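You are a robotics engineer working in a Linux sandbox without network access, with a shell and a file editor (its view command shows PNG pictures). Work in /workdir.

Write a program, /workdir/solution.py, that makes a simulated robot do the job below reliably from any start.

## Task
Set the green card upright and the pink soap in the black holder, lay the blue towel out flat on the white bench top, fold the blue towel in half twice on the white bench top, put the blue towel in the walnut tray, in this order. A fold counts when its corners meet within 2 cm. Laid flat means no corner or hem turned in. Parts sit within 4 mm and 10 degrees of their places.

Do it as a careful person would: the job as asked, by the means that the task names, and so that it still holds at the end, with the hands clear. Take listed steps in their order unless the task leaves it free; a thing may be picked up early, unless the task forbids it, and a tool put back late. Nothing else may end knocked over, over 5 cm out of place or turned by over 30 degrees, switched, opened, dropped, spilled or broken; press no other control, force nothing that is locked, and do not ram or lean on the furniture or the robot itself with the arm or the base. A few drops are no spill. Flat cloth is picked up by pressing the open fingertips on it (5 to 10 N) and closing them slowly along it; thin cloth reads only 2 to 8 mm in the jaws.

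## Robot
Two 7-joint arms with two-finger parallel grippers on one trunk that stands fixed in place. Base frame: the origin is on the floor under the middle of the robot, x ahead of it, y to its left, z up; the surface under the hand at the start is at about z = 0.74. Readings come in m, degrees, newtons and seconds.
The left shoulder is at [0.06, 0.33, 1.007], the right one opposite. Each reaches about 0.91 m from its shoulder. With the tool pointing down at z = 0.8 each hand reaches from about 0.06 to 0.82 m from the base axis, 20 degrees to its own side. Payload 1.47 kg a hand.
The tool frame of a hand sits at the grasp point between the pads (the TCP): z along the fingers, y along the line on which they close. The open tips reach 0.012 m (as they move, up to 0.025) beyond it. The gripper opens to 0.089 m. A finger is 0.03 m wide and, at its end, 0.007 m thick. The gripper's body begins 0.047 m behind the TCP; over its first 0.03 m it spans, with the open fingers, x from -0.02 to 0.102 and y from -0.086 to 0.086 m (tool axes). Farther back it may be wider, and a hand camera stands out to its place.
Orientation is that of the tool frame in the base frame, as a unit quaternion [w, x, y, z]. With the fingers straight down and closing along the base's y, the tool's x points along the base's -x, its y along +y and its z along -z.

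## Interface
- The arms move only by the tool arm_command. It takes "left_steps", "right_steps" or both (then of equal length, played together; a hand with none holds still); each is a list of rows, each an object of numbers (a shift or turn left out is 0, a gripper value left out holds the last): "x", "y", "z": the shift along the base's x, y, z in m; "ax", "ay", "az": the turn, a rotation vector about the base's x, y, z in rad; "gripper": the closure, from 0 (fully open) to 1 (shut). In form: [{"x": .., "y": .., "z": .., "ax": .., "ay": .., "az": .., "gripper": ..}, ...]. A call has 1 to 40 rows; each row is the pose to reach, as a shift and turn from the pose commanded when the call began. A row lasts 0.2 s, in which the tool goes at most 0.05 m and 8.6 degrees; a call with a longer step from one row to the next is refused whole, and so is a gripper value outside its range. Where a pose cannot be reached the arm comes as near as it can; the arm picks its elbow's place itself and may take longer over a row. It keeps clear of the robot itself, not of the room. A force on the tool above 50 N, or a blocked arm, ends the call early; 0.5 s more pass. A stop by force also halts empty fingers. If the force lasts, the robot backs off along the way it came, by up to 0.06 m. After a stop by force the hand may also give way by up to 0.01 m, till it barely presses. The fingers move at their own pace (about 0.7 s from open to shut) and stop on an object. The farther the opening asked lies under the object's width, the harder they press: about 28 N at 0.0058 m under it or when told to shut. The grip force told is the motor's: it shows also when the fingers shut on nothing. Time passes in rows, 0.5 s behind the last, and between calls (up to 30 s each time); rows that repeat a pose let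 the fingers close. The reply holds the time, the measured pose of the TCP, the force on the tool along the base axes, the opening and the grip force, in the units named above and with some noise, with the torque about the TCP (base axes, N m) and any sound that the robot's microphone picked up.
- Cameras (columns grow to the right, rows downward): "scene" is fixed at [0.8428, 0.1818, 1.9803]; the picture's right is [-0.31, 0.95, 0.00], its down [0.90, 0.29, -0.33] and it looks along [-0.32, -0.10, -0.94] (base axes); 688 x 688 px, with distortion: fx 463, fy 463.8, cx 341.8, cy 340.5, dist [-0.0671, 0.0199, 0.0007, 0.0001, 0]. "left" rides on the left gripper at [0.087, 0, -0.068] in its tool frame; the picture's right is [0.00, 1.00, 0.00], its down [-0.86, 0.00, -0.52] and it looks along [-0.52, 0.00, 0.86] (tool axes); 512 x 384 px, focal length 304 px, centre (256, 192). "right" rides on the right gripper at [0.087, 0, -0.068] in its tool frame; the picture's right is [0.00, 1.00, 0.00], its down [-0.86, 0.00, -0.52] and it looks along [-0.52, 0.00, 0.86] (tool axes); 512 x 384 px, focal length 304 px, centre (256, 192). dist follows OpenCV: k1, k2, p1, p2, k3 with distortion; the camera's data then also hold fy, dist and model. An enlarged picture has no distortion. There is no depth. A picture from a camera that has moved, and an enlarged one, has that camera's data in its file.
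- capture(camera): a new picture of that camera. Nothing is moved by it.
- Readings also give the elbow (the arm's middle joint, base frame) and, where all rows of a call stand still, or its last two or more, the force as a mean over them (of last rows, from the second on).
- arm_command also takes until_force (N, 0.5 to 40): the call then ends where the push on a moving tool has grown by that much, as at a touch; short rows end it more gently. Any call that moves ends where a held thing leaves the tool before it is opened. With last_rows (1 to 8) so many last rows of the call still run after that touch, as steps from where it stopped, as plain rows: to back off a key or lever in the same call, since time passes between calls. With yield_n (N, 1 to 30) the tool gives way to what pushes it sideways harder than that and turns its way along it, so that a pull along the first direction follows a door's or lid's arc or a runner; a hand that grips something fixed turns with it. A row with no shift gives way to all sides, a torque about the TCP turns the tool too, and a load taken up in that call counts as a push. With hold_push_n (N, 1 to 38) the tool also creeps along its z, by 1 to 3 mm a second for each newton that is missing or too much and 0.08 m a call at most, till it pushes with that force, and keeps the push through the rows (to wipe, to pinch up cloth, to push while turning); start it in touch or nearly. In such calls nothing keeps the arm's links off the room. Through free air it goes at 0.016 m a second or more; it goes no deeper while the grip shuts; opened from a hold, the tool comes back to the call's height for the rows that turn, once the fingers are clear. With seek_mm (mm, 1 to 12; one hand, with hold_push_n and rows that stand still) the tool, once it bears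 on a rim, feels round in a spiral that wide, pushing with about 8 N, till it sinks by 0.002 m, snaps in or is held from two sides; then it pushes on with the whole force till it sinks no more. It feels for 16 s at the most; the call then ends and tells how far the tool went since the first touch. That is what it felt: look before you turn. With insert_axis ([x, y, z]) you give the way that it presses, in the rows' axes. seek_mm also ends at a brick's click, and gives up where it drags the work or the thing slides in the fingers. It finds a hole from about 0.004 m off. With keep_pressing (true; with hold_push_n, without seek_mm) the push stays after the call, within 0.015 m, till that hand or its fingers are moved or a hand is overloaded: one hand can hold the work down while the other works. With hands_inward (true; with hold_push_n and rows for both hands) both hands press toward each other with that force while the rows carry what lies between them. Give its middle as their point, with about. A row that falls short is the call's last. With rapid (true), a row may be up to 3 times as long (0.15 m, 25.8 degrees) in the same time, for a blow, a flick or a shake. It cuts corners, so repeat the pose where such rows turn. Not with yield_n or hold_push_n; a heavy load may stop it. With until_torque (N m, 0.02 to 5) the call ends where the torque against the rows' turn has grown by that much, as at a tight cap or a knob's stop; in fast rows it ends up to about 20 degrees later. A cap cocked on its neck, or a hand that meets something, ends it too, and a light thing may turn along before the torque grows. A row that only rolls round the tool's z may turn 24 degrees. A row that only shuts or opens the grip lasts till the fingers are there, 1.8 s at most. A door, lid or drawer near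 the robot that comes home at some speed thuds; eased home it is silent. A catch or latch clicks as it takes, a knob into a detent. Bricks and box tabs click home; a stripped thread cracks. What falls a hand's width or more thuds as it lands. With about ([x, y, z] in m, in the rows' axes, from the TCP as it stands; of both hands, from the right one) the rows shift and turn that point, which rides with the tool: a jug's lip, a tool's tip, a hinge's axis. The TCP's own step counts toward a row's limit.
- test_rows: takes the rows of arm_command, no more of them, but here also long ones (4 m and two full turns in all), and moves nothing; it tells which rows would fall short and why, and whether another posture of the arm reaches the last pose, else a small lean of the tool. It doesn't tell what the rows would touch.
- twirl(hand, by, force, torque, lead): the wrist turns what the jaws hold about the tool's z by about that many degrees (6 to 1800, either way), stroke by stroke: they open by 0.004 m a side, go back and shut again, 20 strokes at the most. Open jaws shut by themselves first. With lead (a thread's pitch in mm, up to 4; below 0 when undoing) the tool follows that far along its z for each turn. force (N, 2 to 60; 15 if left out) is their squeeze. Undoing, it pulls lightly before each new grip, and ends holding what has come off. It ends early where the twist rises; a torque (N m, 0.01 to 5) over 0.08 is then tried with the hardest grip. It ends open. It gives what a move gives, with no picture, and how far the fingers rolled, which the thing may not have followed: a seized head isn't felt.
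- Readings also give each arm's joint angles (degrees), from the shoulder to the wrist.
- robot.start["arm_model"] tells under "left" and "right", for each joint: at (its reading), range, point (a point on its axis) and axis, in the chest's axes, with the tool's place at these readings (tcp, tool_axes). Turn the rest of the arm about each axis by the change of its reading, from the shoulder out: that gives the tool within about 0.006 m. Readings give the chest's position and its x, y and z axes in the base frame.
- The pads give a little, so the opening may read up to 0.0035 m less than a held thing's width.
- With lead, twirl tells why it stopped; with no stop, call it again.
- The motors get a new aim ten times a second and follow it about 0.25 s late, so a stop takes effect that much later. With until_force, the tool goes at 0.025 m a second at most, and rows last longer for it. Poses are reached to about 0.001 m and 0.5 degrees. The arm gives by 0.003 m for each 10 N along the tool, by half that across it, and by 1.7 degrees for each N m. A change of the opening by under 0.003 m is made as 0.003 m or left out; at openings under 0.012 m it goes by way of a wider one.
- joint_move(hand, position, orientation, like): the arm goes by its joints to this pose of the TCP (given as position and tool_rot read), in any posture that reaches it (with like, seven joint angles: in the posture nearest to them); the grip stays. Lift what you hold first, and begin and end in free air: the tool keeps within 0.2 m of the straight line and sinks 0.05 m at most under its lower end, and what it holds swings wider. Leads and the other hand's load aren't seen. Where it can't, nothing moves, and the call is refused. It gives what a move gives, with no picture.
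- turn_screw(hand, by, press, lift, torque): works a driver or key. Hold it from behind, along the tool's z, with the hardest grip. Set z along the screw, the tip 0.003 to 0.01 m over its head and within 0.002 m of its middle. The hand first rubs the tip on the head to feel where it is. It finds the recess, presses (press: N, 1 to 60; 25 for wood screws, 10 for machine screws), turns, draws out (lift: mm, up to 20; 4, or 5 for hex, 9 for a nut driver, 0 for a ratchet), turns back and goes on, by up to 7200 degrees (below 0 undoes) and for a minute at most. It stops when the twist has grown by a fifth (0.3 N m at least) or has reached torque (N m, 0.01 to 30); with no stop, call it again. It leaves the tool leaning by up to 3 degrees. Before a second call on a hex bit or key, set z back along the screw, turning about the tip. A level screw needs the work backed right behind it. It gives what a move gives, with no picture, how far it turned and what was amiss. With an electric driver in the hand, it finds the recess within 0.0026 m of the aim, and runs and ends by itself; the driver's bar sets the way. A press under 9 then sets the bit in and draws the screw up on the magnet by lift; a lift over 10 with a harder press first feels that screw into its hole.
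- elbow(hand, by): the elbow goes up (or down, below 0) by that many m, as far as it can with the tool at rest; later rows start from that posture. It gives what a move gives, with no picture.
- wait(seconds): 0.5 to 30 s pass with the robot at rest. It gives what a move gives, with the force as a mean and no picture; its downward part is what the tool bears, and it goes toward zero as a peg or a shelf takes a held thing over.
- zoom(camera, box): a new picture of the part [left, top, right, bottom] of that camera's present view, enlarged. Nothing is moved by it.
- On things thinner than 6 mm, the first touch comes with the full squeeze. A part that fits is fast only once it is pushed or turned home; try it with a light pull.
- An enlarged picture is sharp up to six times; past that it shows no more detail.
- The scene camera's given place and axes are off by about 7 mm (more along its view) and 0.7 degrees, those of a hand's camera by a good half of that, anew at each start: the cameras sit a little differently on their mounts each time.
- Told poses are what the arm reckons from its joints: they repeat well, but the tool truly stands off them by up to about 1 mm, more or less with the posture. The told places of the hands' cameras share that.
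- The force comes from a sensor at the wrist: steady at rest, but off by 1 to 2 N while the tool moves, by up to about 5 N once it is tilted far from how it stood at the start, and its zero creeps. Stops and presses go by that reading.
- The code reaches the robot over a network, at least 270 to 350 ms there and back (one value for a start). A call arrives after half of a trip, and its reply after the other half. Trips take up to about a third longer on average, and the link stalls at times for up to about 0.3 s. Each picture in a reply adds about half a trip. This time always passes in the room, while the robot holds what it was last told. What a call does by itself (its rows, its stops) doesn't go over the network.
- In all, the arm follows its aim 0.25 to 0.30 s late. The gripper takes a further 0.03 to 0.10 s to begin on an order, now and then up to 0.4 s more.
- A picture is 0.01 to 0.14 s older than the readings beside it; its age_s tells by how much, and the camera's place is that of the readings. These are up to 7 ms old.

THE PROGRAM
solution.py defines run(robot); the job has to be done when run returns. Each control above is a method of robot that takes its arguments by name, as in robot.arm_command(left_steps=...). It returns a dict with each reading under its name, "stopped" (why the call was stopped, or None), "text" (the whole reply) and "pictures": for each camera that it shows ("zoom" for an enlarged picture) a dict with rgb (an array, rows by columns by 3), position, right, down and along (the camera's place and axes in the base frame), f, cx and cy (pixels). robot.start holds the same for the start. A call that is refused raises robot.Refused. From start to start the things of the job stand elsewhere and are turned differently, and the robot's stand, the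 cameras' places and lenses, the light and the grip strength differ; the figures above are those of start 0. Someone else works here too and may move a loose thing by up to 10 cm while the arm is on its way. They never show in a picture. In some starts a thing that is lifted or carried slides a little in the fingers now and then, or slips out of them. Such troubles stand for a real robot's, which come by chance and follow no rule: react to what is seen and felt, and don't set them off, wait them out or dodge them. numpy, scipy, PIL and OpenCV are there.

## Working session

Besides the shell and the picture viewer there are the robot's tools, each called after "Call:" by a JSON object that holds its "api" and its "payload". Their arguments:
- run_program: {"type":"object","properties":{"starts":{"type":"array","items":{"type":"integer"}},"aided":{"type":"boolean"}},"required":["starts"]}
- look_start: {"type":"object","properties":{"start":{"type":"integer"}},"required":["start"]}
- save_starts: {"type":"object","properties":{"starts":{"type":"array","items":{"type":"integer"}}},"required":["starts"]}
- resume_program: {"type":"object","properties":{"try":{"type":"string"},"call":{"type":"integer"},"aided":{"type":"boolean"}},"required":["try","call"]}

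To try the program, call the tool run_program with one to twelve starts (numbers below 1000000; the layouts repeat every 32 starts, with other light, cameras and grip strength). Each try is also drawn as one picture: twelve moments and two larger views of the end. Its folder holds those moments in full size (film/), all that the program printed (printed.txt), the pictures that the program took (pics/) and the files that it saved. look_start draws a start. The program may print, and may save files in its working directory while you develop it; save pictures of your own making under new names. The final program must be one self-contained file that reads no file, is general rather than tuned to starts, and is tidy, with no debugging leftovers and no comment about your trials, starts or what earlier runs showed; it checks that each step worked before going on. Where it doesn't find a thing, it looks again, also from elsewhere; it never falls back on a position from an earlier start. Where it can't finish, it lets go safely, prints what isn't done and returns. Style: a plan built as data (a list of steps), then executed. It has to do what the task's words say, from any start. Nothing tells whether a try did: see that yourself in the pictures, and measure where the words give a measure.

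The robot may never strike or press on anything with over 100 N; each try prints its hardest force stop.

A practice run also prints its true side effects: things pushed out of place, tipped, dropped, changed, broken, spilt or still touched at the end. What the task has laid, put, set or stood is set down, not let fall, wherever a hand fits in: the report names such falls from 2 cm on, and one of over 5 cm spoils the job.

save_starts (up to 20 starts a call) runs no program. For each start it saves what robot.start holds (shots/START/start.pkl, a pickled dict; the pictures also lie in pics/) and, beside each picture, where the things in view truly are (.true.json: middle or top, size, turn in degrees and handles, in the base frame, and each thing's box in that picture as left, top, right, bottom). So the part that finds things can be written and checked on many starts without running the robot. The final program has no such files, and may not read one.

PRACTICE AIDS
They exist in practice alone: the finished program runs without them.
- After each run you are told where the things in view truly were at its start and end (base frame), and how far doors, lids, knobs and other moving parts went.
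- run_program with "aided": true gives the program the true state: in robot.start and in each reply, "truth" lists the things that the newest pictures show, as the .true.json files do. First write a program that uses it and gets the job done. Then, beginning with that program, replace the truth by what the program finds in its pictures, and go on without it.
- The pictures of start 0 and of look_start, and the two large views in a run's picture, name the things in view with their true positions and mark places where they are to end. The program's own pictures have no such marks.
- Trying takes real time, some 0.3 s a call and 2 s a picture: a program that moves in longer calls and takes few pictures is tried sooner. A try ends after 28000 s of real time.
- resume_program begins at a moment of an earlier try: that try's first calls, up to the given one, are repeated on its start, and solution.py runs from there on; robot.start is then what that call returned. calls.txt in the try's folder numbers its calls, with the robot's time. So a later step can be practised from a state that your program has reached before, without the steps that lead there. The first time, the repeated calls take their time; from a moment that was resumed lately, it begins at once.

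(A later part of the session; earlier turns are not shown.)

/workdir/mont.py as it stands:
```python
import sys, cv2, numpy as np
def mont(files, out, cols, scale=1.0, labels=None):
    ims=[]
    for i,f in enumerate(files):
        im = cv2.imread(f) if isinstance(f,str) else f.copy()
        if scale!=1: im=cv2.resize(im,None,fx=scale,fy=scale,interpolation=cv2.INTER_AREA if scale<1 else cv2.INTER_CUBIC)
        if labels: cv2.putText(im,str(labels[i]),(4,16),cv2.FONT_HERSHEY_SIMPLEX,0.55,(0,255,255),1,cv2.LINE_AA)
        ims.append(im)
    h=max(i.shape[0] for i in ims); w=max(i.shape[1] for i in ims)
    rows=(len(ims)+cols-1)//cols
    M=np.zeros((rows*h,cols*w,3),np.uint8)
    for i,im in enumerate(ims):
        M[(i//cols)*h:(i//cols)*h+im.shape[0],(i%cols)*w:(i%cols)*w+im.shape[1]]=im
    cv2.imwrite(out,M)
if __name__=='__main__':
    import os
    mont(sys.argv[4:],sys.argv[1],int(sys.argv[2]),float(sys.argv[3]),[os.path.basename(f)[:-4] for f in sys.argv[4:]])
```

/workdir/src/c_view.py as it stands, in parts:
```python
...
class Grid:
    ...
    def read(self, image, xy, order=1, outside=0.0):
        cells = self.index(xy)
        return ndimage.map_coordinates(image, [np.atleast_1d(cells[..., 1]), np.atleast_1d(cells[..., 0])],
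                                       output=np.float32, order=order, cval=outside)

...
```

View /workdir/v/a.png

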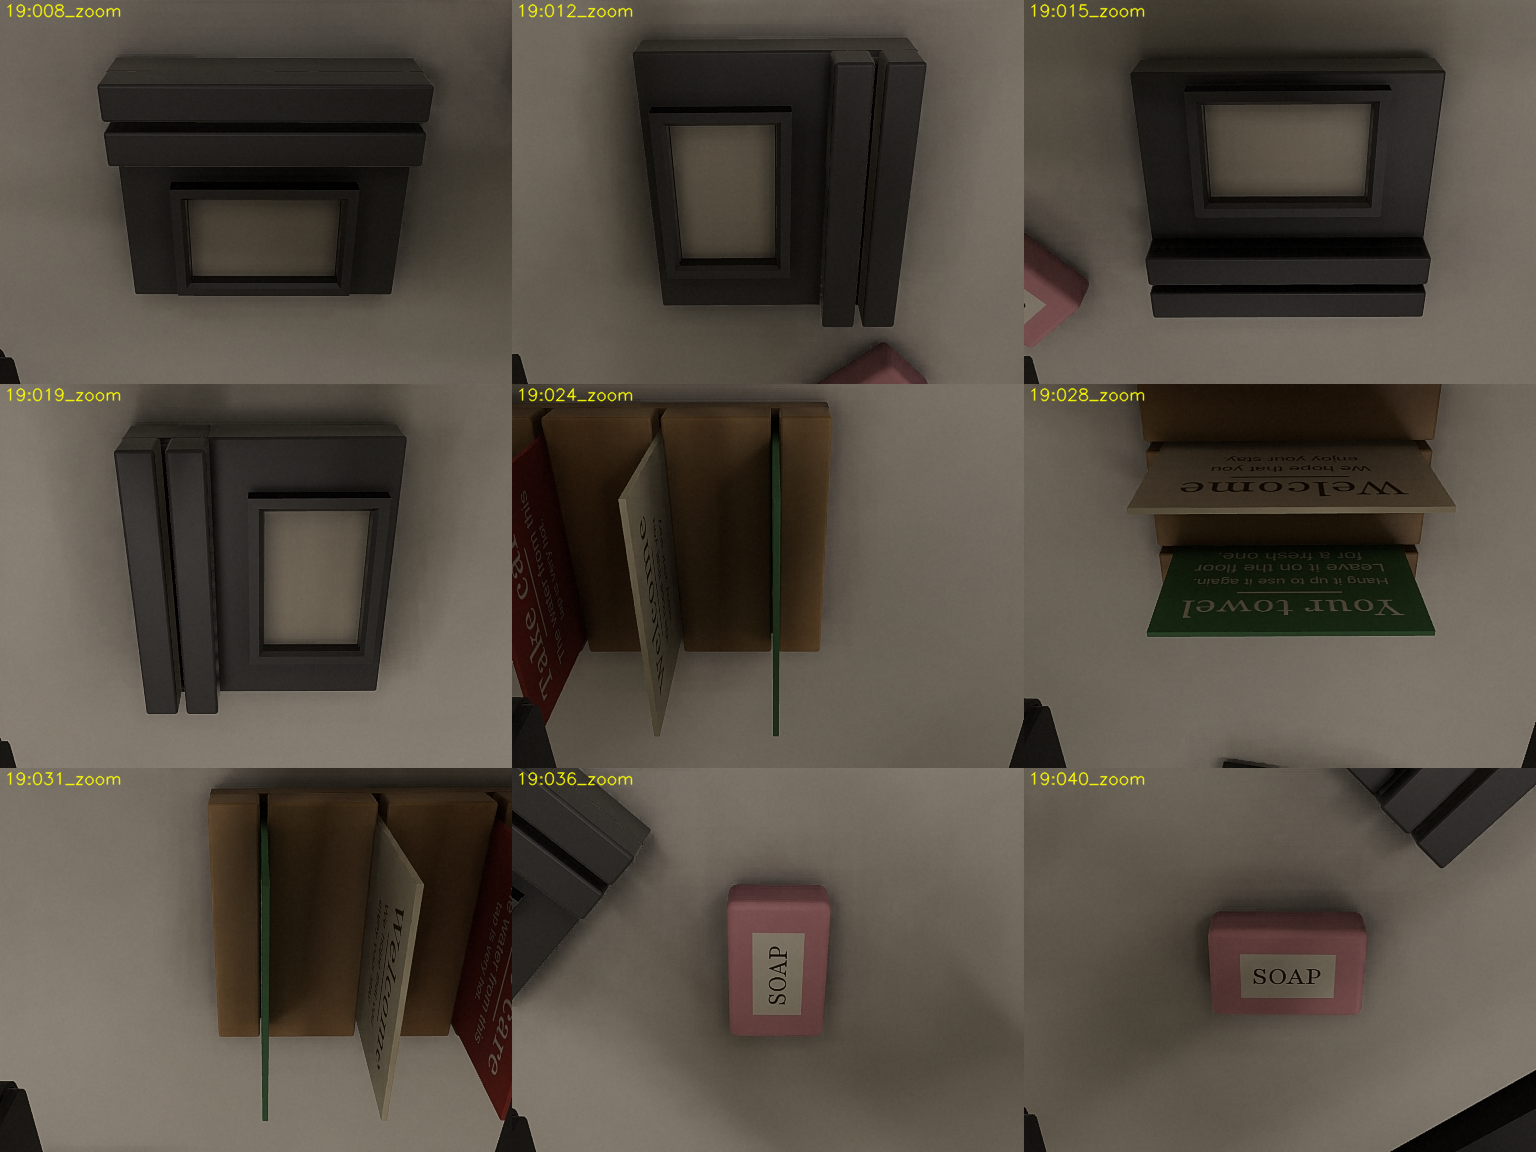

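```bash
cd /workdir && ls && cat src/a_base.py && cat src/b_rig.py && cat src/c_view.py
```

```text
dev.py
lay.py
mont.py
pics
runs
sheet.py
shots
solution.py
src
start0
t1.py
t2.py
v
variant
import math
from itertools import takewhile

import cv2
import numpy as np
from scipy import ndimage, optimize
from scipy.spatial.transform import Rotation

HANDS = ("left", "right")
UP = np.array([0.0, 0.0, 1.0])
MAX_OPENING = 0.089
TIPS = 0.025


# ---------------------------------------------------------------- geometry

def unit(v):
    v = np.asarray(v, float)
    return v / max(np.linalg.norm(v), 1e-12)


def wrap(angle, period=360.0):
    return (angle + period / 2) % period - period / 2


def direction(angle):
    return np.array([math.cos(math.radians(angle)), math.sin(math.radians(angle))])


def angle_of(v):
    return math.degrees(math.atan2(v[1], v[0]))


def across(v):
    return np.array([-v[1], v[0]])


def at_height(xy, z):
    return np.array([xy[0], xy[1], z], float)


def turn(vector):
    return cv2.Rodrigues(np.asarray(vector, float))[0]


def turn_vector(matrix):
    return Rotation.from_matrix(matrix).as_rotvec()


def tool_axes(heading, lean=(0.0, 0.0)):
    """Fingers down with the camera side towards `heading`, then the tips swung along `lean` (degrees)."""
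    x = at_height(direction(heading), 0.0)
    upright = np.column_stack([x, np.cross(-UP, x), -UP])
    return turn(np.radians([lean[1], -lean[0], 0.0])) @ upright


def tip_reach(opening):
    """How far the fingertips stand beyond the tool point."""
    return TIPS - 0.013 * (opening / MAX_OPENING) ** 2


class Chain:
    """Kinematics of one arm."""

    def __init__(self, model, chest, chest_axes):
        frame = np.array(chest_axes, float).T
        self.zero = np.radians(model["at"])
        self.limits = np.radians(model["range"])
        self.points = np.array(model["point"]) @ frame.T + chest
        self.axes = np.array([unit(frame @ a) for a in model["axis"]])
        self.tcp = frame @ model["tcp"] + chest
        self.tool = Rotation.from_matrix(frame @ np.array(model["tool_axes"]).T).as_matrix()
        self.shoulder = self.points[0]
        self.spin = np.sign(self.axes[0][2])

    def forward(self, q):
        rot, shift = np.eye(3), np.zeros(3)
        points, axes = np.empty((7, 3)), np.empty((7, 3))
        for i in range(7):
            points[i], axes[i] = rot @ self.points[i] + shift, rot @ self.axes[i]
            step = turn(axes[i] * (q[i] - self.zero[i]))
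            rot, shift = step @ rot, step @ (shift - points[i]) + points[i]
        return rot @ self.tcp + shift, rot @ self.tool, points, axes

    def azimuth(self, position):
        return angle_of(np.asarray(position)[:2] - self.shoulder[:2])

    def solve(self, position, axes, seed=None):
        """Elbow-up joint angles for a pose, or None."""
        if seed is None:
            azimuth = self.azimuth(position)
            roll = self.spin * wrap(azimuth - angle_of(axes[:, 0]))
            seed = np.radians([self.spin * azimuth, 20.0, 0.0, 100.0, 0.0, 80.0, roll])
        q = np.array(seed, float)
        for _ in range(40):
            tcp, tool, points, joint_axes = self.forward(q)
            error = np.r_[position - tcp, 0.3 * cv2.Rodrigues(axes @ tool.T)[0].ravel(), -0.02 * q[2]]
            if np.linalg.norm(error[:6]) < 3e-4 and abs(q[2]) < 0.02:
                return q
            jacobian = np.vstack([np.cross(joint_axes, tcp - points).T, 0.3 * joint_axes.T, 0.02 * np.eye(7)[2]])
            step = np.linalg.solve(jacobian.T @ jacobian + 1e-5 * np.eye(7), jacobian.T @ error)
            q = np.clip(q + step * min(1.0, 0.4 / np.abs(step).max()), self.limits[:, 0] + 0.05, self.limits[:, 1] - 0.05)
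            q[3] = max(q[3], math.radians(32.0))
        return None


# ---------------------------------------------------------------- the robot

class Pose:
    """A hand's place: where its shut fingertips are, the heading of its camera side, the fingers' lean, the opening."""

    def __init__(self, position, heading, lean=(0.0, 0.0), opening=None):
        self.position = np.array(position, float)
        self.heading = float(heading)
        self.lean = np.array(lean, float)
        self.opening = opening

    @property
    def axes(self):
        return tool_axes(self.heading, self.lean)

    @property
    def tcp(self):
        return self.position - TIPS * self.axes[:, 2]

    def but(self, shift=(0.0, 0.0, 0.0), z=None, **changes):
        fields = dict(position=self.position, heading=self.heading, lean=self.lean, opening=None)
        fields.update(changes)
        pose = Pose(**fields)
        pose.position += shift
        if z is not None:
            pose.position[2] = z
        return pose


class Rig:
    """The robot's calls, with its newest readings."""

    def __init__(self, robot):
        self.robot = robot
        self.state = dict(robot.start)
        chest = np.array(self.state["chest position"], float)
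        self.chain = {h: Chain(robot.start["arm_model"][h], chest, self.state["chest axes"]) for h in HANDS}

    def call(self, control, **arguments):
        reply = getattr(self.robot, control)(**arguments)
        self.state.update(reply)
        return reply

    def tcp(self, hand):
        return np.array(self.state[hand + "_position"], float)

    def position(self, hand):
        return self.tcp(hand) + TIPS * self.axes(hand)[:, 2]

    def axes(self, hand):
        w, x, y, z = self.state[hand + "_tool_rot"]
        return Rotation.from_quat([x, y, z, w]).as_matrix()

    def opening(self, hand):
        return self.state[hand + "_opening"]

    def force(self, hand):
        return np.array(self.state[hand + "_ft_force"], float)

    def joints(self, hand):
        return np.array(self.state[hand + "_joint angles"], float)

    def pose(self, hand):
        axes = self.axes(hand)
        fingers = axes[:, 2]
        lean = unit(fingers[:2]) * math.degrees(math.atan2(np.linalg.norm(fingers[:2]), -fingers[2]))
        upright = turn(np.radians([-lean[1], lean[0], 0.0])) @ axes
        return Pose(self.position(hand), angle_of(upright[:, 0]), lean)

    def roll(self, hand, pose):
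        """The wrist's turn away from its middle."""
        return wrap(pose.heading - self.chain[hand].azimuth(pose.position))

    def between(self, hand, a, b, share):
        """The pose part way from a to b, with the wrist turning the way that its range allows."""
        chain = self.chain[hand]
        sweep = wrap(chain.azimuth(b.position) - chain.azimuth(a.position)) + self.roll(hand, b) - self.roll(hand, a)
        return Pose(a.position + share * (b.position - a.position), a.heading + share * sweep,
                    a.lean + share * (b.lean - a.lean), b.opening)

    def sample(self, paths, speed):
        """Poses one row apart along the hands' paths."""
        last = {h: self.pose(h) for h in paths}
        rows = {h: [] for h in paths}
        for leg in range(max(len(p) for p in paths.values())):
            goals = {h: p[min(leg, len(p) - 1)] for h, p in paths.items()}
            count = 1
            for h, goal in goals.items():
                half = self.between(h, last[h], goal, 0.5)
                spin = 2 * math.hypot(half.heading - last[h].heading, np.linalg.norm(half.lean - last[h].lean))
                shift = np.linalg.norm(goal.position - last[h].position) + TIPS * math.radians(spin) * 0.5
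                count = max(count, math.ceil(shift / min(0.2 * speed, 0.045)), math.ceil(spin / 7.5))
            for h, goal in goals.items():
                rows[h] += [self.between(h, last[h], goal, (i + 1) / count) for i in range(count)]
            last = goals
        return rows

    @staticmethod
    def row(pose, origin, axes):
        values = np.r_[pose.tcp - origin, turn_vector(pose.axes @ axes.T)]
        row = dict(zip(("x", "y", "z", "ax", "ay", "az"), values.tolist()))
        if pose.opening is not None:
            row["gripper"] = float(np.clip(1.0 - pose.opening / MAX_OPENING, 0.0, 1.0))
        return row

    def miss(self, hand, pose):
        """How far the hand is from a pose, in rows."""
        spin = np.degrees(np.linalg.norm(turn_vector(pose.axes @ self.axes(hand).T)))
        return max(np.linalg.norm(pose.tcp - self.tcp(hand)) / 0.05, spin / 8.6)

    def play(self, rows, **options):
        """Send poses as rows, in as few calls as may be. Returns why the arms stopped, or None."""
        rows = {h: list(poses) for h, poses in rows.items()}
        while all(rows.values()):
            gap = max(self.miss(h, poses[0]) for h, poses in rows.items())
            if gap > 1.8:
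                return "fell short"
            steps = {}
            for h, poses in rows.items():
                if gap > 0.98:
                    poses.insert(0, self.between(h, self.pose(h), poses[0], 0.5))
                origin, axes = self.tcp(h), self.axes(h)
                near = takewhile(lambda p: np.linalg.norm(turn_vector(p.axes @ axes.T)) < 2.8, poses[:40])
                steps[h] = [self.row(pose, origin, axes) for pose in near]
            count = min(len(s) for s in steps.values())
            reply = self.call("arm_command", **{h + "_steps": s[:count] for h, s in steps.items()}, **options)
            if reply["stopped"]:
                return reply["stopped"]
            rows = {h: poses[count:] for h, poses in rows.items()}
        return None

    def move(self, paths, speed=0.235, **options):
        return self.play(self.sample(paths, speed), **options)


# ---------------------------------------------------------------- pictures

class View:
    """A picture with its camera."""

    def __init__(self, picture):
        self.rgb = np.ascontiguousarray(picture["rgb"])
        self.position = np.array(picture["position"], float)
        told = np.column_stack([picture["right"], picture["down"], picture["along"]])
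        self.axes = Rotation.from_matrix(told).as_matrix()
        self.focal = np.array([picture["f"], picture.get("fy", picture["f"])], float)
        self.centre = np.array([picture["cx"], picture["cy"]], float) - 0.5
        self.dist = np.array(picture["dist"], float) if "dist" in picture else None
        self.size = np.array(self.rgb.shape[1::-1])

    def project(self, points):
        local = (np.asarray(points, float) - self.position) @ self.axes
        flat = local[..., :2] / np.maximum(local[..., 2:], 1e-4)
        if self.dist is not None:
            k1, k2, p1, p2, k3 = self.dist
            x, y = flat[..., 0], flat[..., 1]
            r2 = np.minimum(x * x + y * y, 1.5)
            radial = 1 + r2 * (k1 + r2 * (k2 + r2 * k3))
            flat = np.stack([x * radial + 2 * p1 * x * y + p2 * (r2 + 2 * x * x),
                             y * radial + p1 * (r2 + 2 * y * y) + 2 * p2 * x * y], -1)
        return flat * self.focal + self.centre

    def rays(self, pixels):
        flat = (np.asarray(pixels, float) - self.centre) / self.focal
        if self.dist is not None:
            flat = cv2.undistortPoints(flat.reshape(-1, 1, 2), np.eye(3), self.dist).reshape(flat.shape)
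        return np.concatenate([flat, np.ones_like(flat[..., :1])], -1) @ self.axes.T

    def onto(self, pixels, z):
        """Where the rays of these pixels meet the level z."""
        rays = self.rays(pixels)
        return self.position + rays * ((z - self.position[2]) / rays[..., 2:])

    def inside(self, pixels, margin=0):
        return np.all((pixels >= margin) & (pixels <= self.size - 1 - margin), -1)


class Grid:
    """A level raster: columns run along x and rows along y."""

    def __init__(self, low, high, cell):
        self.low, self.cell = np.array(low, float), cell
        self.shape = tuple(np.ceil((np.array(high) - self.low) / cell).astype(int)[::-1])

    def place(self, cells):
        return self.low + np.asarray(cells, float) * self.cell

    def index(self, xy):
        return (np.asarray(xy, float)[..., :2] - self.low) / self.cell

    def places(self, mask):
        return self.place(np.argwhere(mask)[:, ::-1])

    def read(self, image, xy, order=1, outside=0.0):
        cells = self.index(xy)
        return ndimage.map_coordinates(image, [np.atleast_1d(cells[..., 1]), np.atleast_1d(cells[..., 0])],
                                       output=np.float32, order=order, cval=outside)

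    def from_above(self, view, z, image=None):
        """The picture laid onto the level z, and where it has pixels."""
        rows, columns = np.mgrid[:self.shape[0], :self.shape[1]]
        points = np.dstack([self.place(np.dstack([columns, rows])), np.full(self.shape, z)])
        pixels = view.project(points).astype(np.float32)
        laid = cv2.remap(view.rgb if image is None else image, pixels[..., 0], pixels[..., 1], cv2.INTER_LINEAR)
        return laid, view.inside(pixels)
```

```bash
cd /workdir && cat dev.py && cat solution.py && cat lay.py && cat sheet.py && cat shots/0/pics/000_scene.true.json
```

```text
import glob, os, time, json
for _f in sorted(glob.glob('/workdir/src/*.py')):
    exec(compile(open(_f).read(), _f, 'exec'), globals())
np.set_printoptions(precision=4, suppress=True, linewidth=200)
def truth(r, name):
    st = r.state if hasattr(r,'state') else r
    for t in st.get('truth') or []:
        if t['name']==name: return t
def proj(p, X):
    v=np.asarray(X)-p['position']; return np.array([p['cx']+p['f']*(v@p['right'])/(v@p['along']), p['cy']+p['f']*(v@p['down'])/(v@p['along'])])
def szoom(rig, X, half=0.25):
    p=rig.robot.start['pictures']['scene'] if 'scene' in rig.robot.start['pictures'] else None
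    if p is None:
        p=rig.call('capture',camera='scene')['pictures']['scene']; rig.robot.start['pictures']['scene']=p
    u,w=proj(p,X); s=half*p['f']/((np.asarray(X)-p['position'])@p['along'])
    return rig.call('zoom',camera='scene',box=[int(max(u-s,0)),int(max(w-s,0)),int(min(u+s,688)),int(min(w+s,688))])
def log(*a):
    print(*a,file=open('log.txt','a'))
def show(rig, tag):
    s=rig.state
    log(f"[{s['clock']:.1f} rt{time.time()-T0:.0f}] {tag} {(s.get('stopped') or '')[:70]}", *[f"{h[0]}: p={rig.position(h).round(3)} F={rig.force(h)} o={rig.opening(h)}" for h in HANDS])
T0=time.time()

def xpinch(rig, poses, force=6, opening=0.04, n=2):
    rig.move({h:[p.but(z=max(p.position[2]+0.05,0.83),opening=opening),p] for h,p in poses.items()})
    P={h:p.but(z=0.748) for h,p in poses.items()}
    rig.move({h:[p] for h,p in P.items()},speed=0.1)
    P={h:rig.pose(h) for h in poses}
    rig.play({h:[p]*3+[p.but(opening=o) for o in np.linspace(opening,0,n+1)[1:]] for h,p in P.items()},hold_push_n=force); show(rig,'pinched')
def near_heading(rig,h,pos,hd):
    az=rig.chain[h].azimuth(pos); return az+wrap(hd-az,180)
def park(rig):
    rig.move({'left':[Pose([0.25,0.55,1.0],45,opening=0.04)],'right':[Pose([0.25,-0.55,1.0],-45,opening=0.04)]})
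def tc(rig):
    t=truth(rig,'blue towel'); C=np.array(t['own_corners']); log('  corners',C.tolist(),'open',t['lies_open'],'top',t['top_z'],'edges',np.linalg.norm(C-np.roll(C,-1,0),axis=1).round(3)); return C
def variant():
    n=int(open('/workdir/variant').read()); open('/workdir/variant','w').write(str(n+1)); log('variant',n); return n
def look(rig,half=0.3):
    c=truth(rig,'blue towel')['centre']; szoom(rig,c,half); return tc(rig)
def aside(rig,hands=HANDS):
    rig.move({h:[Pose([0.30,0.42*(1 if h=='left' else -1),0.95],rig.pose(h).heading,opening=0.04)] for h in hands})

def autolean(rig,h,p):
    d=np.asarray(p)-rig.chain[h].shoulder; r=np.linalg.norm(d[:2])
    for l in np.radians(np.arange(0,62,2)):
        if math.hypot(r-0.272*math.sin(l)-0.076*math.cos(l), d[2]+0.272*math.cos(l)-0.076*math.sin(l))<0.62: break
    return unit(d[:2])*math.degrees(l)
def xfold(rig,src,dst,opening=0.04,inset=0.014,short=0.047,peak=0.35,zend=0.755,lean0=0):
    P={}; d={}
    for h in src:
        d[h]=unit(dst[h]-src[h]); p=at_height(src[h]+d[h]*inset,0.78)
        hd=near_heading(rig,h,p,angle_of(d[h])+90)
        P[h]=Pose(p,hd,direction(hd)*(lean0.get(h,0) if lean0 else 0))
    xpinch(rig,P,opening=opening)
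    way={}
    for h in src:
        a=P[h].position[:2]; b=dst[h]-d[h]*short; L=np.linalg.norm(b-a)
        pts=[at_height(a+(b-a)*(0.5*(1-np.cos(t))/2+0.5*t/np.pi),0.745+(zend-0.745)*t/np.pi+peak*L*np.sin(t)) for t in np.linspace(0,np.pi,9)[1:]]
        way[h]=[P[h].but(position=q,lean=autolean(rig,h,q)) for q in pts]
    rig.move(way,speed=0.15); show(rig,'over'); look(rig,0.25)
    rig.move({h:[rig.pose(h).but(opening=0.04)]+[rig.pose(h).but(z=0.88,lean=autolean(rig,h,rig.pose(h).but(z=0.88).position))] for h in src},speed=0.2); show(rig,'released')
    aside(rig,list(src))
def epinch(rig,h,edge,d,force,opening,tilt,gap=0.003,z=0.752,sweep=0.0):
    p=at_height(edge+d*(opening/2-gap),z); P=Pose(p,near_heading(rig,h,p,angle_of(d)+90),d*tilt)
    rig.move({h:[P.but(z=0.81,opening=opening),P]})
    rig.play({h:[P]*4+[P.but(opening=opening*(1-s),shift=at_height(d*sweep*s,0)) for s in (0.33,0.67,1)]+[P.but(opening=0,shift=at_height(d*sweep,0))]},hold_push_n=force)
    show(rig,f'pinch F{force} o{opening} t{tilt} g{gap} s{sweep}')
    return P
def fold2(rig,h,src,dst,mode,opening=0.05,F=10,short=0.06,peak=0.45,zend=0.775,endlean=0,inset=None):
    d=unit(dst-src)
    p=at_height(src+d*(inset if inset is not None else opening/2+0.002 if mode=='A' else 0.018),0.752)
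    P=Pose(p,near_heading(rig,h,p,angle_of(d)+(90 if mode=='A' else 0)))
    rig.move({h:[P.but(z=0.83,opening=opening),P]})
    rig.play({h:[P]*4+[P.but(opening=opening*s) for s in (0.5,0)]},hold_push_n=F); show(rig,'pinched')
    a=p[:2]; b=dst-d*short; L=np.linalg.norm(b-a)
    ts=np.linspace(0,np.pi,9)[1:]
    pts=[at_height(a+(b-a)*(0.5*(1-np.cos(t))/2+0.5*t/np.pi),0.748+(zend-0.748)*t/np.pi+peak*L*np.sin(t)) for t in ts]
    rig.move({h:[P.but(position=q,lean=autolean(rig,h,q)-d*endlean*t/np.pi) for q,t in zip(pts,ts)]},speed=0.15); show(rig,'over'); rig.call('capture',camera=h); tc(rig)
    Q=rig.pose(h)
    rig.move({h:[Q.but(opening=0.06),Q.but(z=0.88,lean=autolean(rig,h,Q.but(z=0.88).position))]},speed=0.2)
    aside(rig,[h])

def hzoom(rig,h,X,half):
    A=rig.axes(h); pos=rig.tcp(h)+A@[0.087,0,-0.068]
    p=dict(position=pos,right=A@[0,1,0],down=A@[-0.857,0,-0.515],along=A@[-0.515,0,0.857],f=304,cx=256,cy=192)
    u,w=proj(p,X); s=half*304/((np.asarray(X)-pos)@p['along'])
    u=np.clip(u,s,512-s); w=np.clip(w,0.75*s,384-0.75*s)
    return rig.call('zoom',camera=h,box=[int(u-s),int(w-0.75*s),int(u+s),int(w+0.75*s)])

def spread(C):
    return np.linalg.norm(C[:,None,:2]-C[None,:,:2],axis=2).max().round(4)
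def press_close(rig,P,F,op):
    Q={h:rig.pose(h) for h in P}
    rig.play({h:[q]*5+[q.but(opening=op*s) for s in (0.75,0.5,0.25,0)] for h,q in Q.items()},hold_push_n=F); show(rig,'pinched')
def arc(a,b,z0,z1,peak,n=8):
    L=np.linalg.norm(b-a); ts=np.linspace(0,np.pi,n+1)[1:]
    return [at_height(a+(b-a)*(0.5*(1-np.cos(t))/2+0.5*t/np.pi),z0+(z1-z0)*t/np.pi+peak*L*np.sin(t)) for t in ts], ts/np.pi
def rot2(a): return np.array([[np.cos(np.radians(a)),-np.sin(np.radians(a))],[np.sin(np.radians(a)),np.cos(np.radians(a))]])
def offs(rig,ref):
    t=truth(rig,'blue towel'); C=np.array(t['own_corners'])[:,:2]; Q=np.array(t['corners'])[:,:2]
    E=Q-np.roll(Q,1,0); a=np.degrees(np.angle(np.sum(np.linalg.norm(E,axis=1)*np.exp(4j*np.arctan2(E[:,1],E[:,0]))))/4); a=ref+wrap(a-ref,90)
    o=(C-C.mean(0))@rot2(a)*1000
    log('  offs',o.round(0).astype(int).tolist(),'ang',round(a),'spread',spread(C),'open',t['lies_open'],'top',t['top_z'],'centre',t['centre']); return o
def apinch(rig,P,d,op,w,F,n=8):
    Q={h:rig.pose(h) for h in P}; D={h:at_height(d[h] if isinstance(d,dict) else d,0) for h in P}
    rig.play({h:[q]*6+[q.but(opening=op-(op-w)*s,shift=D[h]*(op-w)*s/2) for s in np.linspace(0,1,n+1)[1:]]+[q.but(opening=0,shift=D[h]*(op-w)/2)] for h,q in Q.items()},hold_push_n=F); show(rig,'pinched')
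def fit(rig,h,p): return p.but(lean=autolean(rig,h,p.position),opening=p.opening)
def home(rig,hands=HANDS):
    for h in hands:
        s=1 if h=='left' else -1
        P=Pose([0.30,0.52*s,1.0],38*s); q=rig.chain[h].solve(P.tcp,P.axes)
        x,y,z,w=Rotation.from_matrix(P.axes).as_quat()
        try: rig.call('joint_move',hand=h,position=P.tcp.tolist(),orientation=[w,x,y,z],like=np.degrees(q).tolist())
        except rig.robot.Refused as e: log('refused',e)
        log('home',h,rig.state['clock'],rig.joints(h),rig.state['stopped'])
exec(open('/workdir/dev.py').read())
import pickle
def run(robot):
    rig=Rig(robot); T={t['name']:t for t in robot.start['truth']}
    home(rig); out=[]
    def snap(tag,h,X,half):
        out.append((tag,h,rig.tcp(h),rig.axes(h),rig.opening(h),rig.call('capture',camera=h)['pictures'][h],hzoom(rig,h,X,half)['pictures']['zoom']))
    h='left'
    for name,hds,z in (('black holder',(0,90,180,270),0.86),('green card',(0,180,90),0.87),('pink soap',(0,90),0.85)):
        c=np.array(T[name]['centre']); y=T[name]['yaw']
        L=sorted([y+a for a in hds],key=lambda a:wrap(a-rig.chain[h].azimuth(c)))
        for hd in L:
            rig.move({h:[Pose(at_height(c[:2]-direction(hd)*(-0.02),z),hd,opening=0.089)]}); snap(name,h,c,0.095)
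    pickle.dump((T,out),open('views.pkl','wb'))
import json,glob,numpy as np,cv2
def layout(s):
    T={}
    for f in sorted(glob.glob(f'/workdir/shots/{s}/pics/000_*.true.json')):
        for t in json.load(open(f))['things']: T.setdefault(t['name'],t)
    return T
def rect(c,size,yaw):
    a=np.radians(yaw); R=np.array([[np.cos(a),-np.sin(a)],[np.sin(a),np.cos(a)]])
    return np.array(c[:2])+(np.array([[1,1],[1,-1],[-1,-1],[-1,1]])*np.array(size[:2])/2)@R.T
if __name__=='__main__':
    ims=[]
    S=190
    for s in range(32):
        T=layout(s); im=np.full((int(1.2*S),int(1.6*S),3),255,np.uint8)
        b=T['white bench top']; y0=b['top'][1]
        P=lambda p: np.round(np.stack([(0.8+y0-np.asarray(p)[...,1])*S,(1.17-np.asarray(p)[...,0])*S],-1)).astype(np.int32)
        cv2.fillPoly(im,[P(rect(b['top'],b['size'],b['yaw']))],(225,225,225))
        for n,t in T.items():
            if n in('white bench top',): continue
            if n=='blue towel': cv2.polylines(im,[P(np.array(t['corners']))],True,(255,120,0),1); continue
            if 'size' not in t: continue
            c=t.get('centre',t.get('top')); 
            cv2.fillPoly(im,[P(rect(c,t['size'],t['yaw']))],{'tray':(30,60,120),'walnut tray':(30,60,120),'black holder':(0,0,0),'pink soap':(200,150,255)}.get(n,(0,150,200)))
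        for sy,col in((0.33,(0,160,0)),(-0.33,(0,0,255))):
            for r in (0.72,0.85): cv2.circle(im,tuple(P([0.06,sy]).tolist()),int(r*S),col,1,cv2.LINE_AA)
            cv2.circle(im,tuple(P([0.06,sy]).tolist()),4,col,-1)
        cv2.putText(im,f"{s} {b['top'][0]:.2f} {y0:.2f}",(2,12),0,0.45,(0,0,0),1)
        cv2.rectangle(im,(0,0),(im.shape[1]-1,im.shape[0]-1),(0,0,0),1)
        ims.append(im)
    ims+=[ims[0]*0]*4
    cv2.imwrite('v/a.png',np.vstack([np.hstack(ims[i:i+6]) for i in range(0,36,6)]))
import sys,glob
from mont import *
pat=sys.argv[1:]; fs=[]
H=int(pat.pop(0)); cols=int(pat.pop(0))
for p in pat: fs+=[f for f in sorted(glob.glob(p)) if '/000_' not in f]
ims=[cv2.imread(f) for f in fs]
ims=[cv2.resize(i,(int(i.shape[1]*H/i.shape[0]),H),interpolation=cv2.INTER_AREA) for i in ims]
mont(ims,'v/a.png',cols,1,[f.split('/')[1].split('start')[-1]+':'+f.split('/')[-1][:-4] for f in fs])
{"time_s": 0.0, "things": [{"name": "black holder", "centre": [0.545, 0.366, 0.755], "size": [0.104, 0.092, 0.03], "yaw": 51.0, "tilt": 0, "foot_top_z": [0.74, 0.77], "box": [418, 380, 471, 432]}, {"name": "green card", "centre": [0.683, 0.277, 0.783], "size": [0.09, 0.002, 0.07], "yaw": -99.0, "tilt": 0, "foot_top_z": [0.748, 0.818], "box": [384, 433, 418, 453]}, {"name": "pink soap", "centre": [0.591, 0.164, 0.749], "size": [0.055, 0.035, 0.019], "yaw": -106.0, "tilt": 0, "foot_top_z": [0.74, 0.759], "box": [356, 389, 379, 411]}, {"name": "blue towel", "centre": [0.577, -0.051, 0.759], "corners": [[0.671, 0.107, 0.744], [0.653, 0.103, 0.743], [0.453, -0.066, 0.753], [0.592, -0.163, 0.767]], "top_z": 0.807, "own_corners": [[0.514, -0.07, 0.743], [0.627, -0.151, 0.743], [0.671, 0.107, 0.744], [0.453, -0.066, 0.753]], "lies_open": 0.33, "box": [255, 329, 341, 422]}, {"name": "white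 bench top", "top": [0.729, -0.1, 0.74], "size": [1.39, 0.69], "yaw": -90.0}, {"name": "tray", "top": [0.62, -0.424, 0.745], "size": [0.213, 0.298], "yaw": -72.0}, {"name": "walnut tray", "centre": [0.62, -0.424, 0.752], "size": [0.225, 0.31, 0.024], "yaw": -72.0, "tilt": 0, "foot_top_z": [0.74, 0.764], "box": [120, 295, 211, 402]}]}
```

View /workdir/start0/pics/000_scene.png

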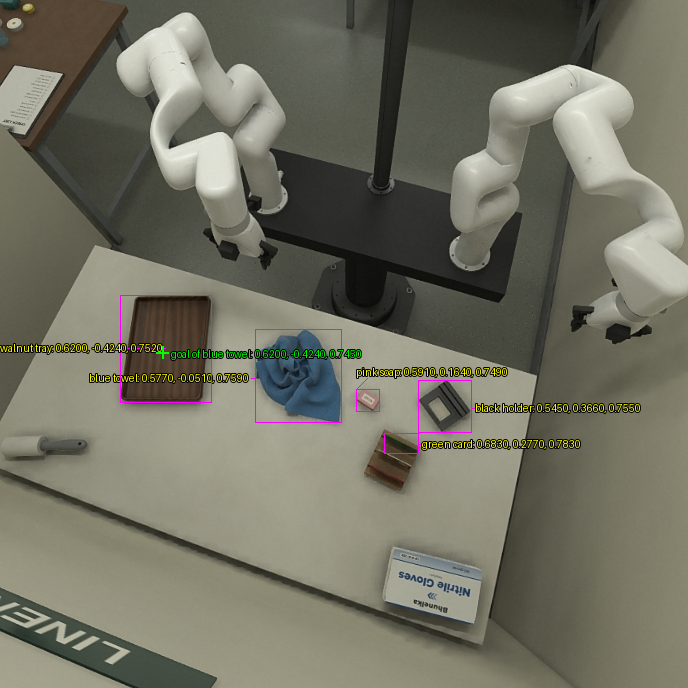

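```bash
cd /workdir && cat mont.py && cat > t3.py <<'E'
exec(open('/workdir/dev.py').read())
import pickle
from mont import *
ims=[];lab=[]
T,out=pickle.load(open('runs/041_start2/views.pkl','rb'))
for o in out[:9]:
    ims.append(cv2.resize(o[6]['rgb'][...,::-1],(560,420))); lab.append(o[0]); print(o[0],o[2],o[6]['rgb'].shape,o[6]['f'])
for n in ('black holder','green card','pink soap'): print(T[n])
mont(ims,'v/a.png',3,1,lab)
E
python3 t3.py
```

```text
import sys, cv2, numpy as np
def mont(files, out, cols, scale=1.0, labels=None):
    ims=[]
    for i,f in enumerate(files):
        im = cv2.imread(f) if isinstance(f,str) else f.copy()
        if scale!=1: im=cv2.resize(im,None,fx=scale,fy=scale,interpolation=cv2.INTER_AREA if scale<1 else cv2.INTER_CUBIC)
        if labels: cv2.putText(im,str(labels[i]),(4,16),cv2.FONT_HERSHEY_SIMPLEX,0.55,(0,255,255),1,cv2.LINE_AA)
        ims.append(im)
    h=max(i.shape[0] for i in ims); w=max(i.shape[1] for i in ims)
    rows=(len(ims)+cols-1)//cols
    M=np.zeros((rows*h,cols*w,3),np.uint8)
    for i,im in enumerate(ims):
        M[(i//cols)*h:(i//cols)*h+im.shape[0],(i%cols)*w:(i%cols)*w+im.shape[1]]=im
    cv2.imwrite(out,M)
if __name__=='__main__':
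    import os
    mont(sys.argv[4:],sys.argv[1],int(sys.argv[2]),float(sys.argv[3]),[os.path.basename(f)[:-4] for f in sys.argv[4:]])
black holder [0.2655 0.3546 0.8841] (384, 512, 3) 605.2
black holder [0.2877 0.3751 0.8855] (384, 512, 3) 606.0
black holder [0.2676 0.3949 0.8853] (384, 512, 3) 608.3
black holder [0.2472 0.3757 0.8846] (384, 512, 3) 605.2
green card [0.5673 0.2219 0.8957] (384, 512, 3) 566.3
green card [0.5852 0.2433 0.8942] (384, 512, 3) 561.6
green card [0.5653 0.2622 0.8956] (384, 512, 3) 564.3
pink soap [0.3671 0.3802 0.8752] (384, 512, 3) 595.9
pink soap [0.3962 0.386  0.8749] (384, 512, 3) 596.7
{'name': 'black holder', 'centre': [0.267, 0.375, 0.755], 'size': [0.104, 0.092, 0.03], 'yaw': 178.0, 'tilt': 0, 'foot_top_z': [0.74, 0.77]}
{'name': 'green card', 'centre': [0.566, 0.242, 0.783], 'size': [0.09, 0.002, 0.07], 'yaw': -87.0, 'tilt': 0, 'foot_top_z': [0.748, 0.818]}
{'name': 'pink soap', 'centre': [0.379, 0.397, 0.749], 'size': [0.055, 0.035, 0.019], 'yaw': -124.0, 'tilt': 0, 'foot_top_z': [0.74, 0.759]}
```

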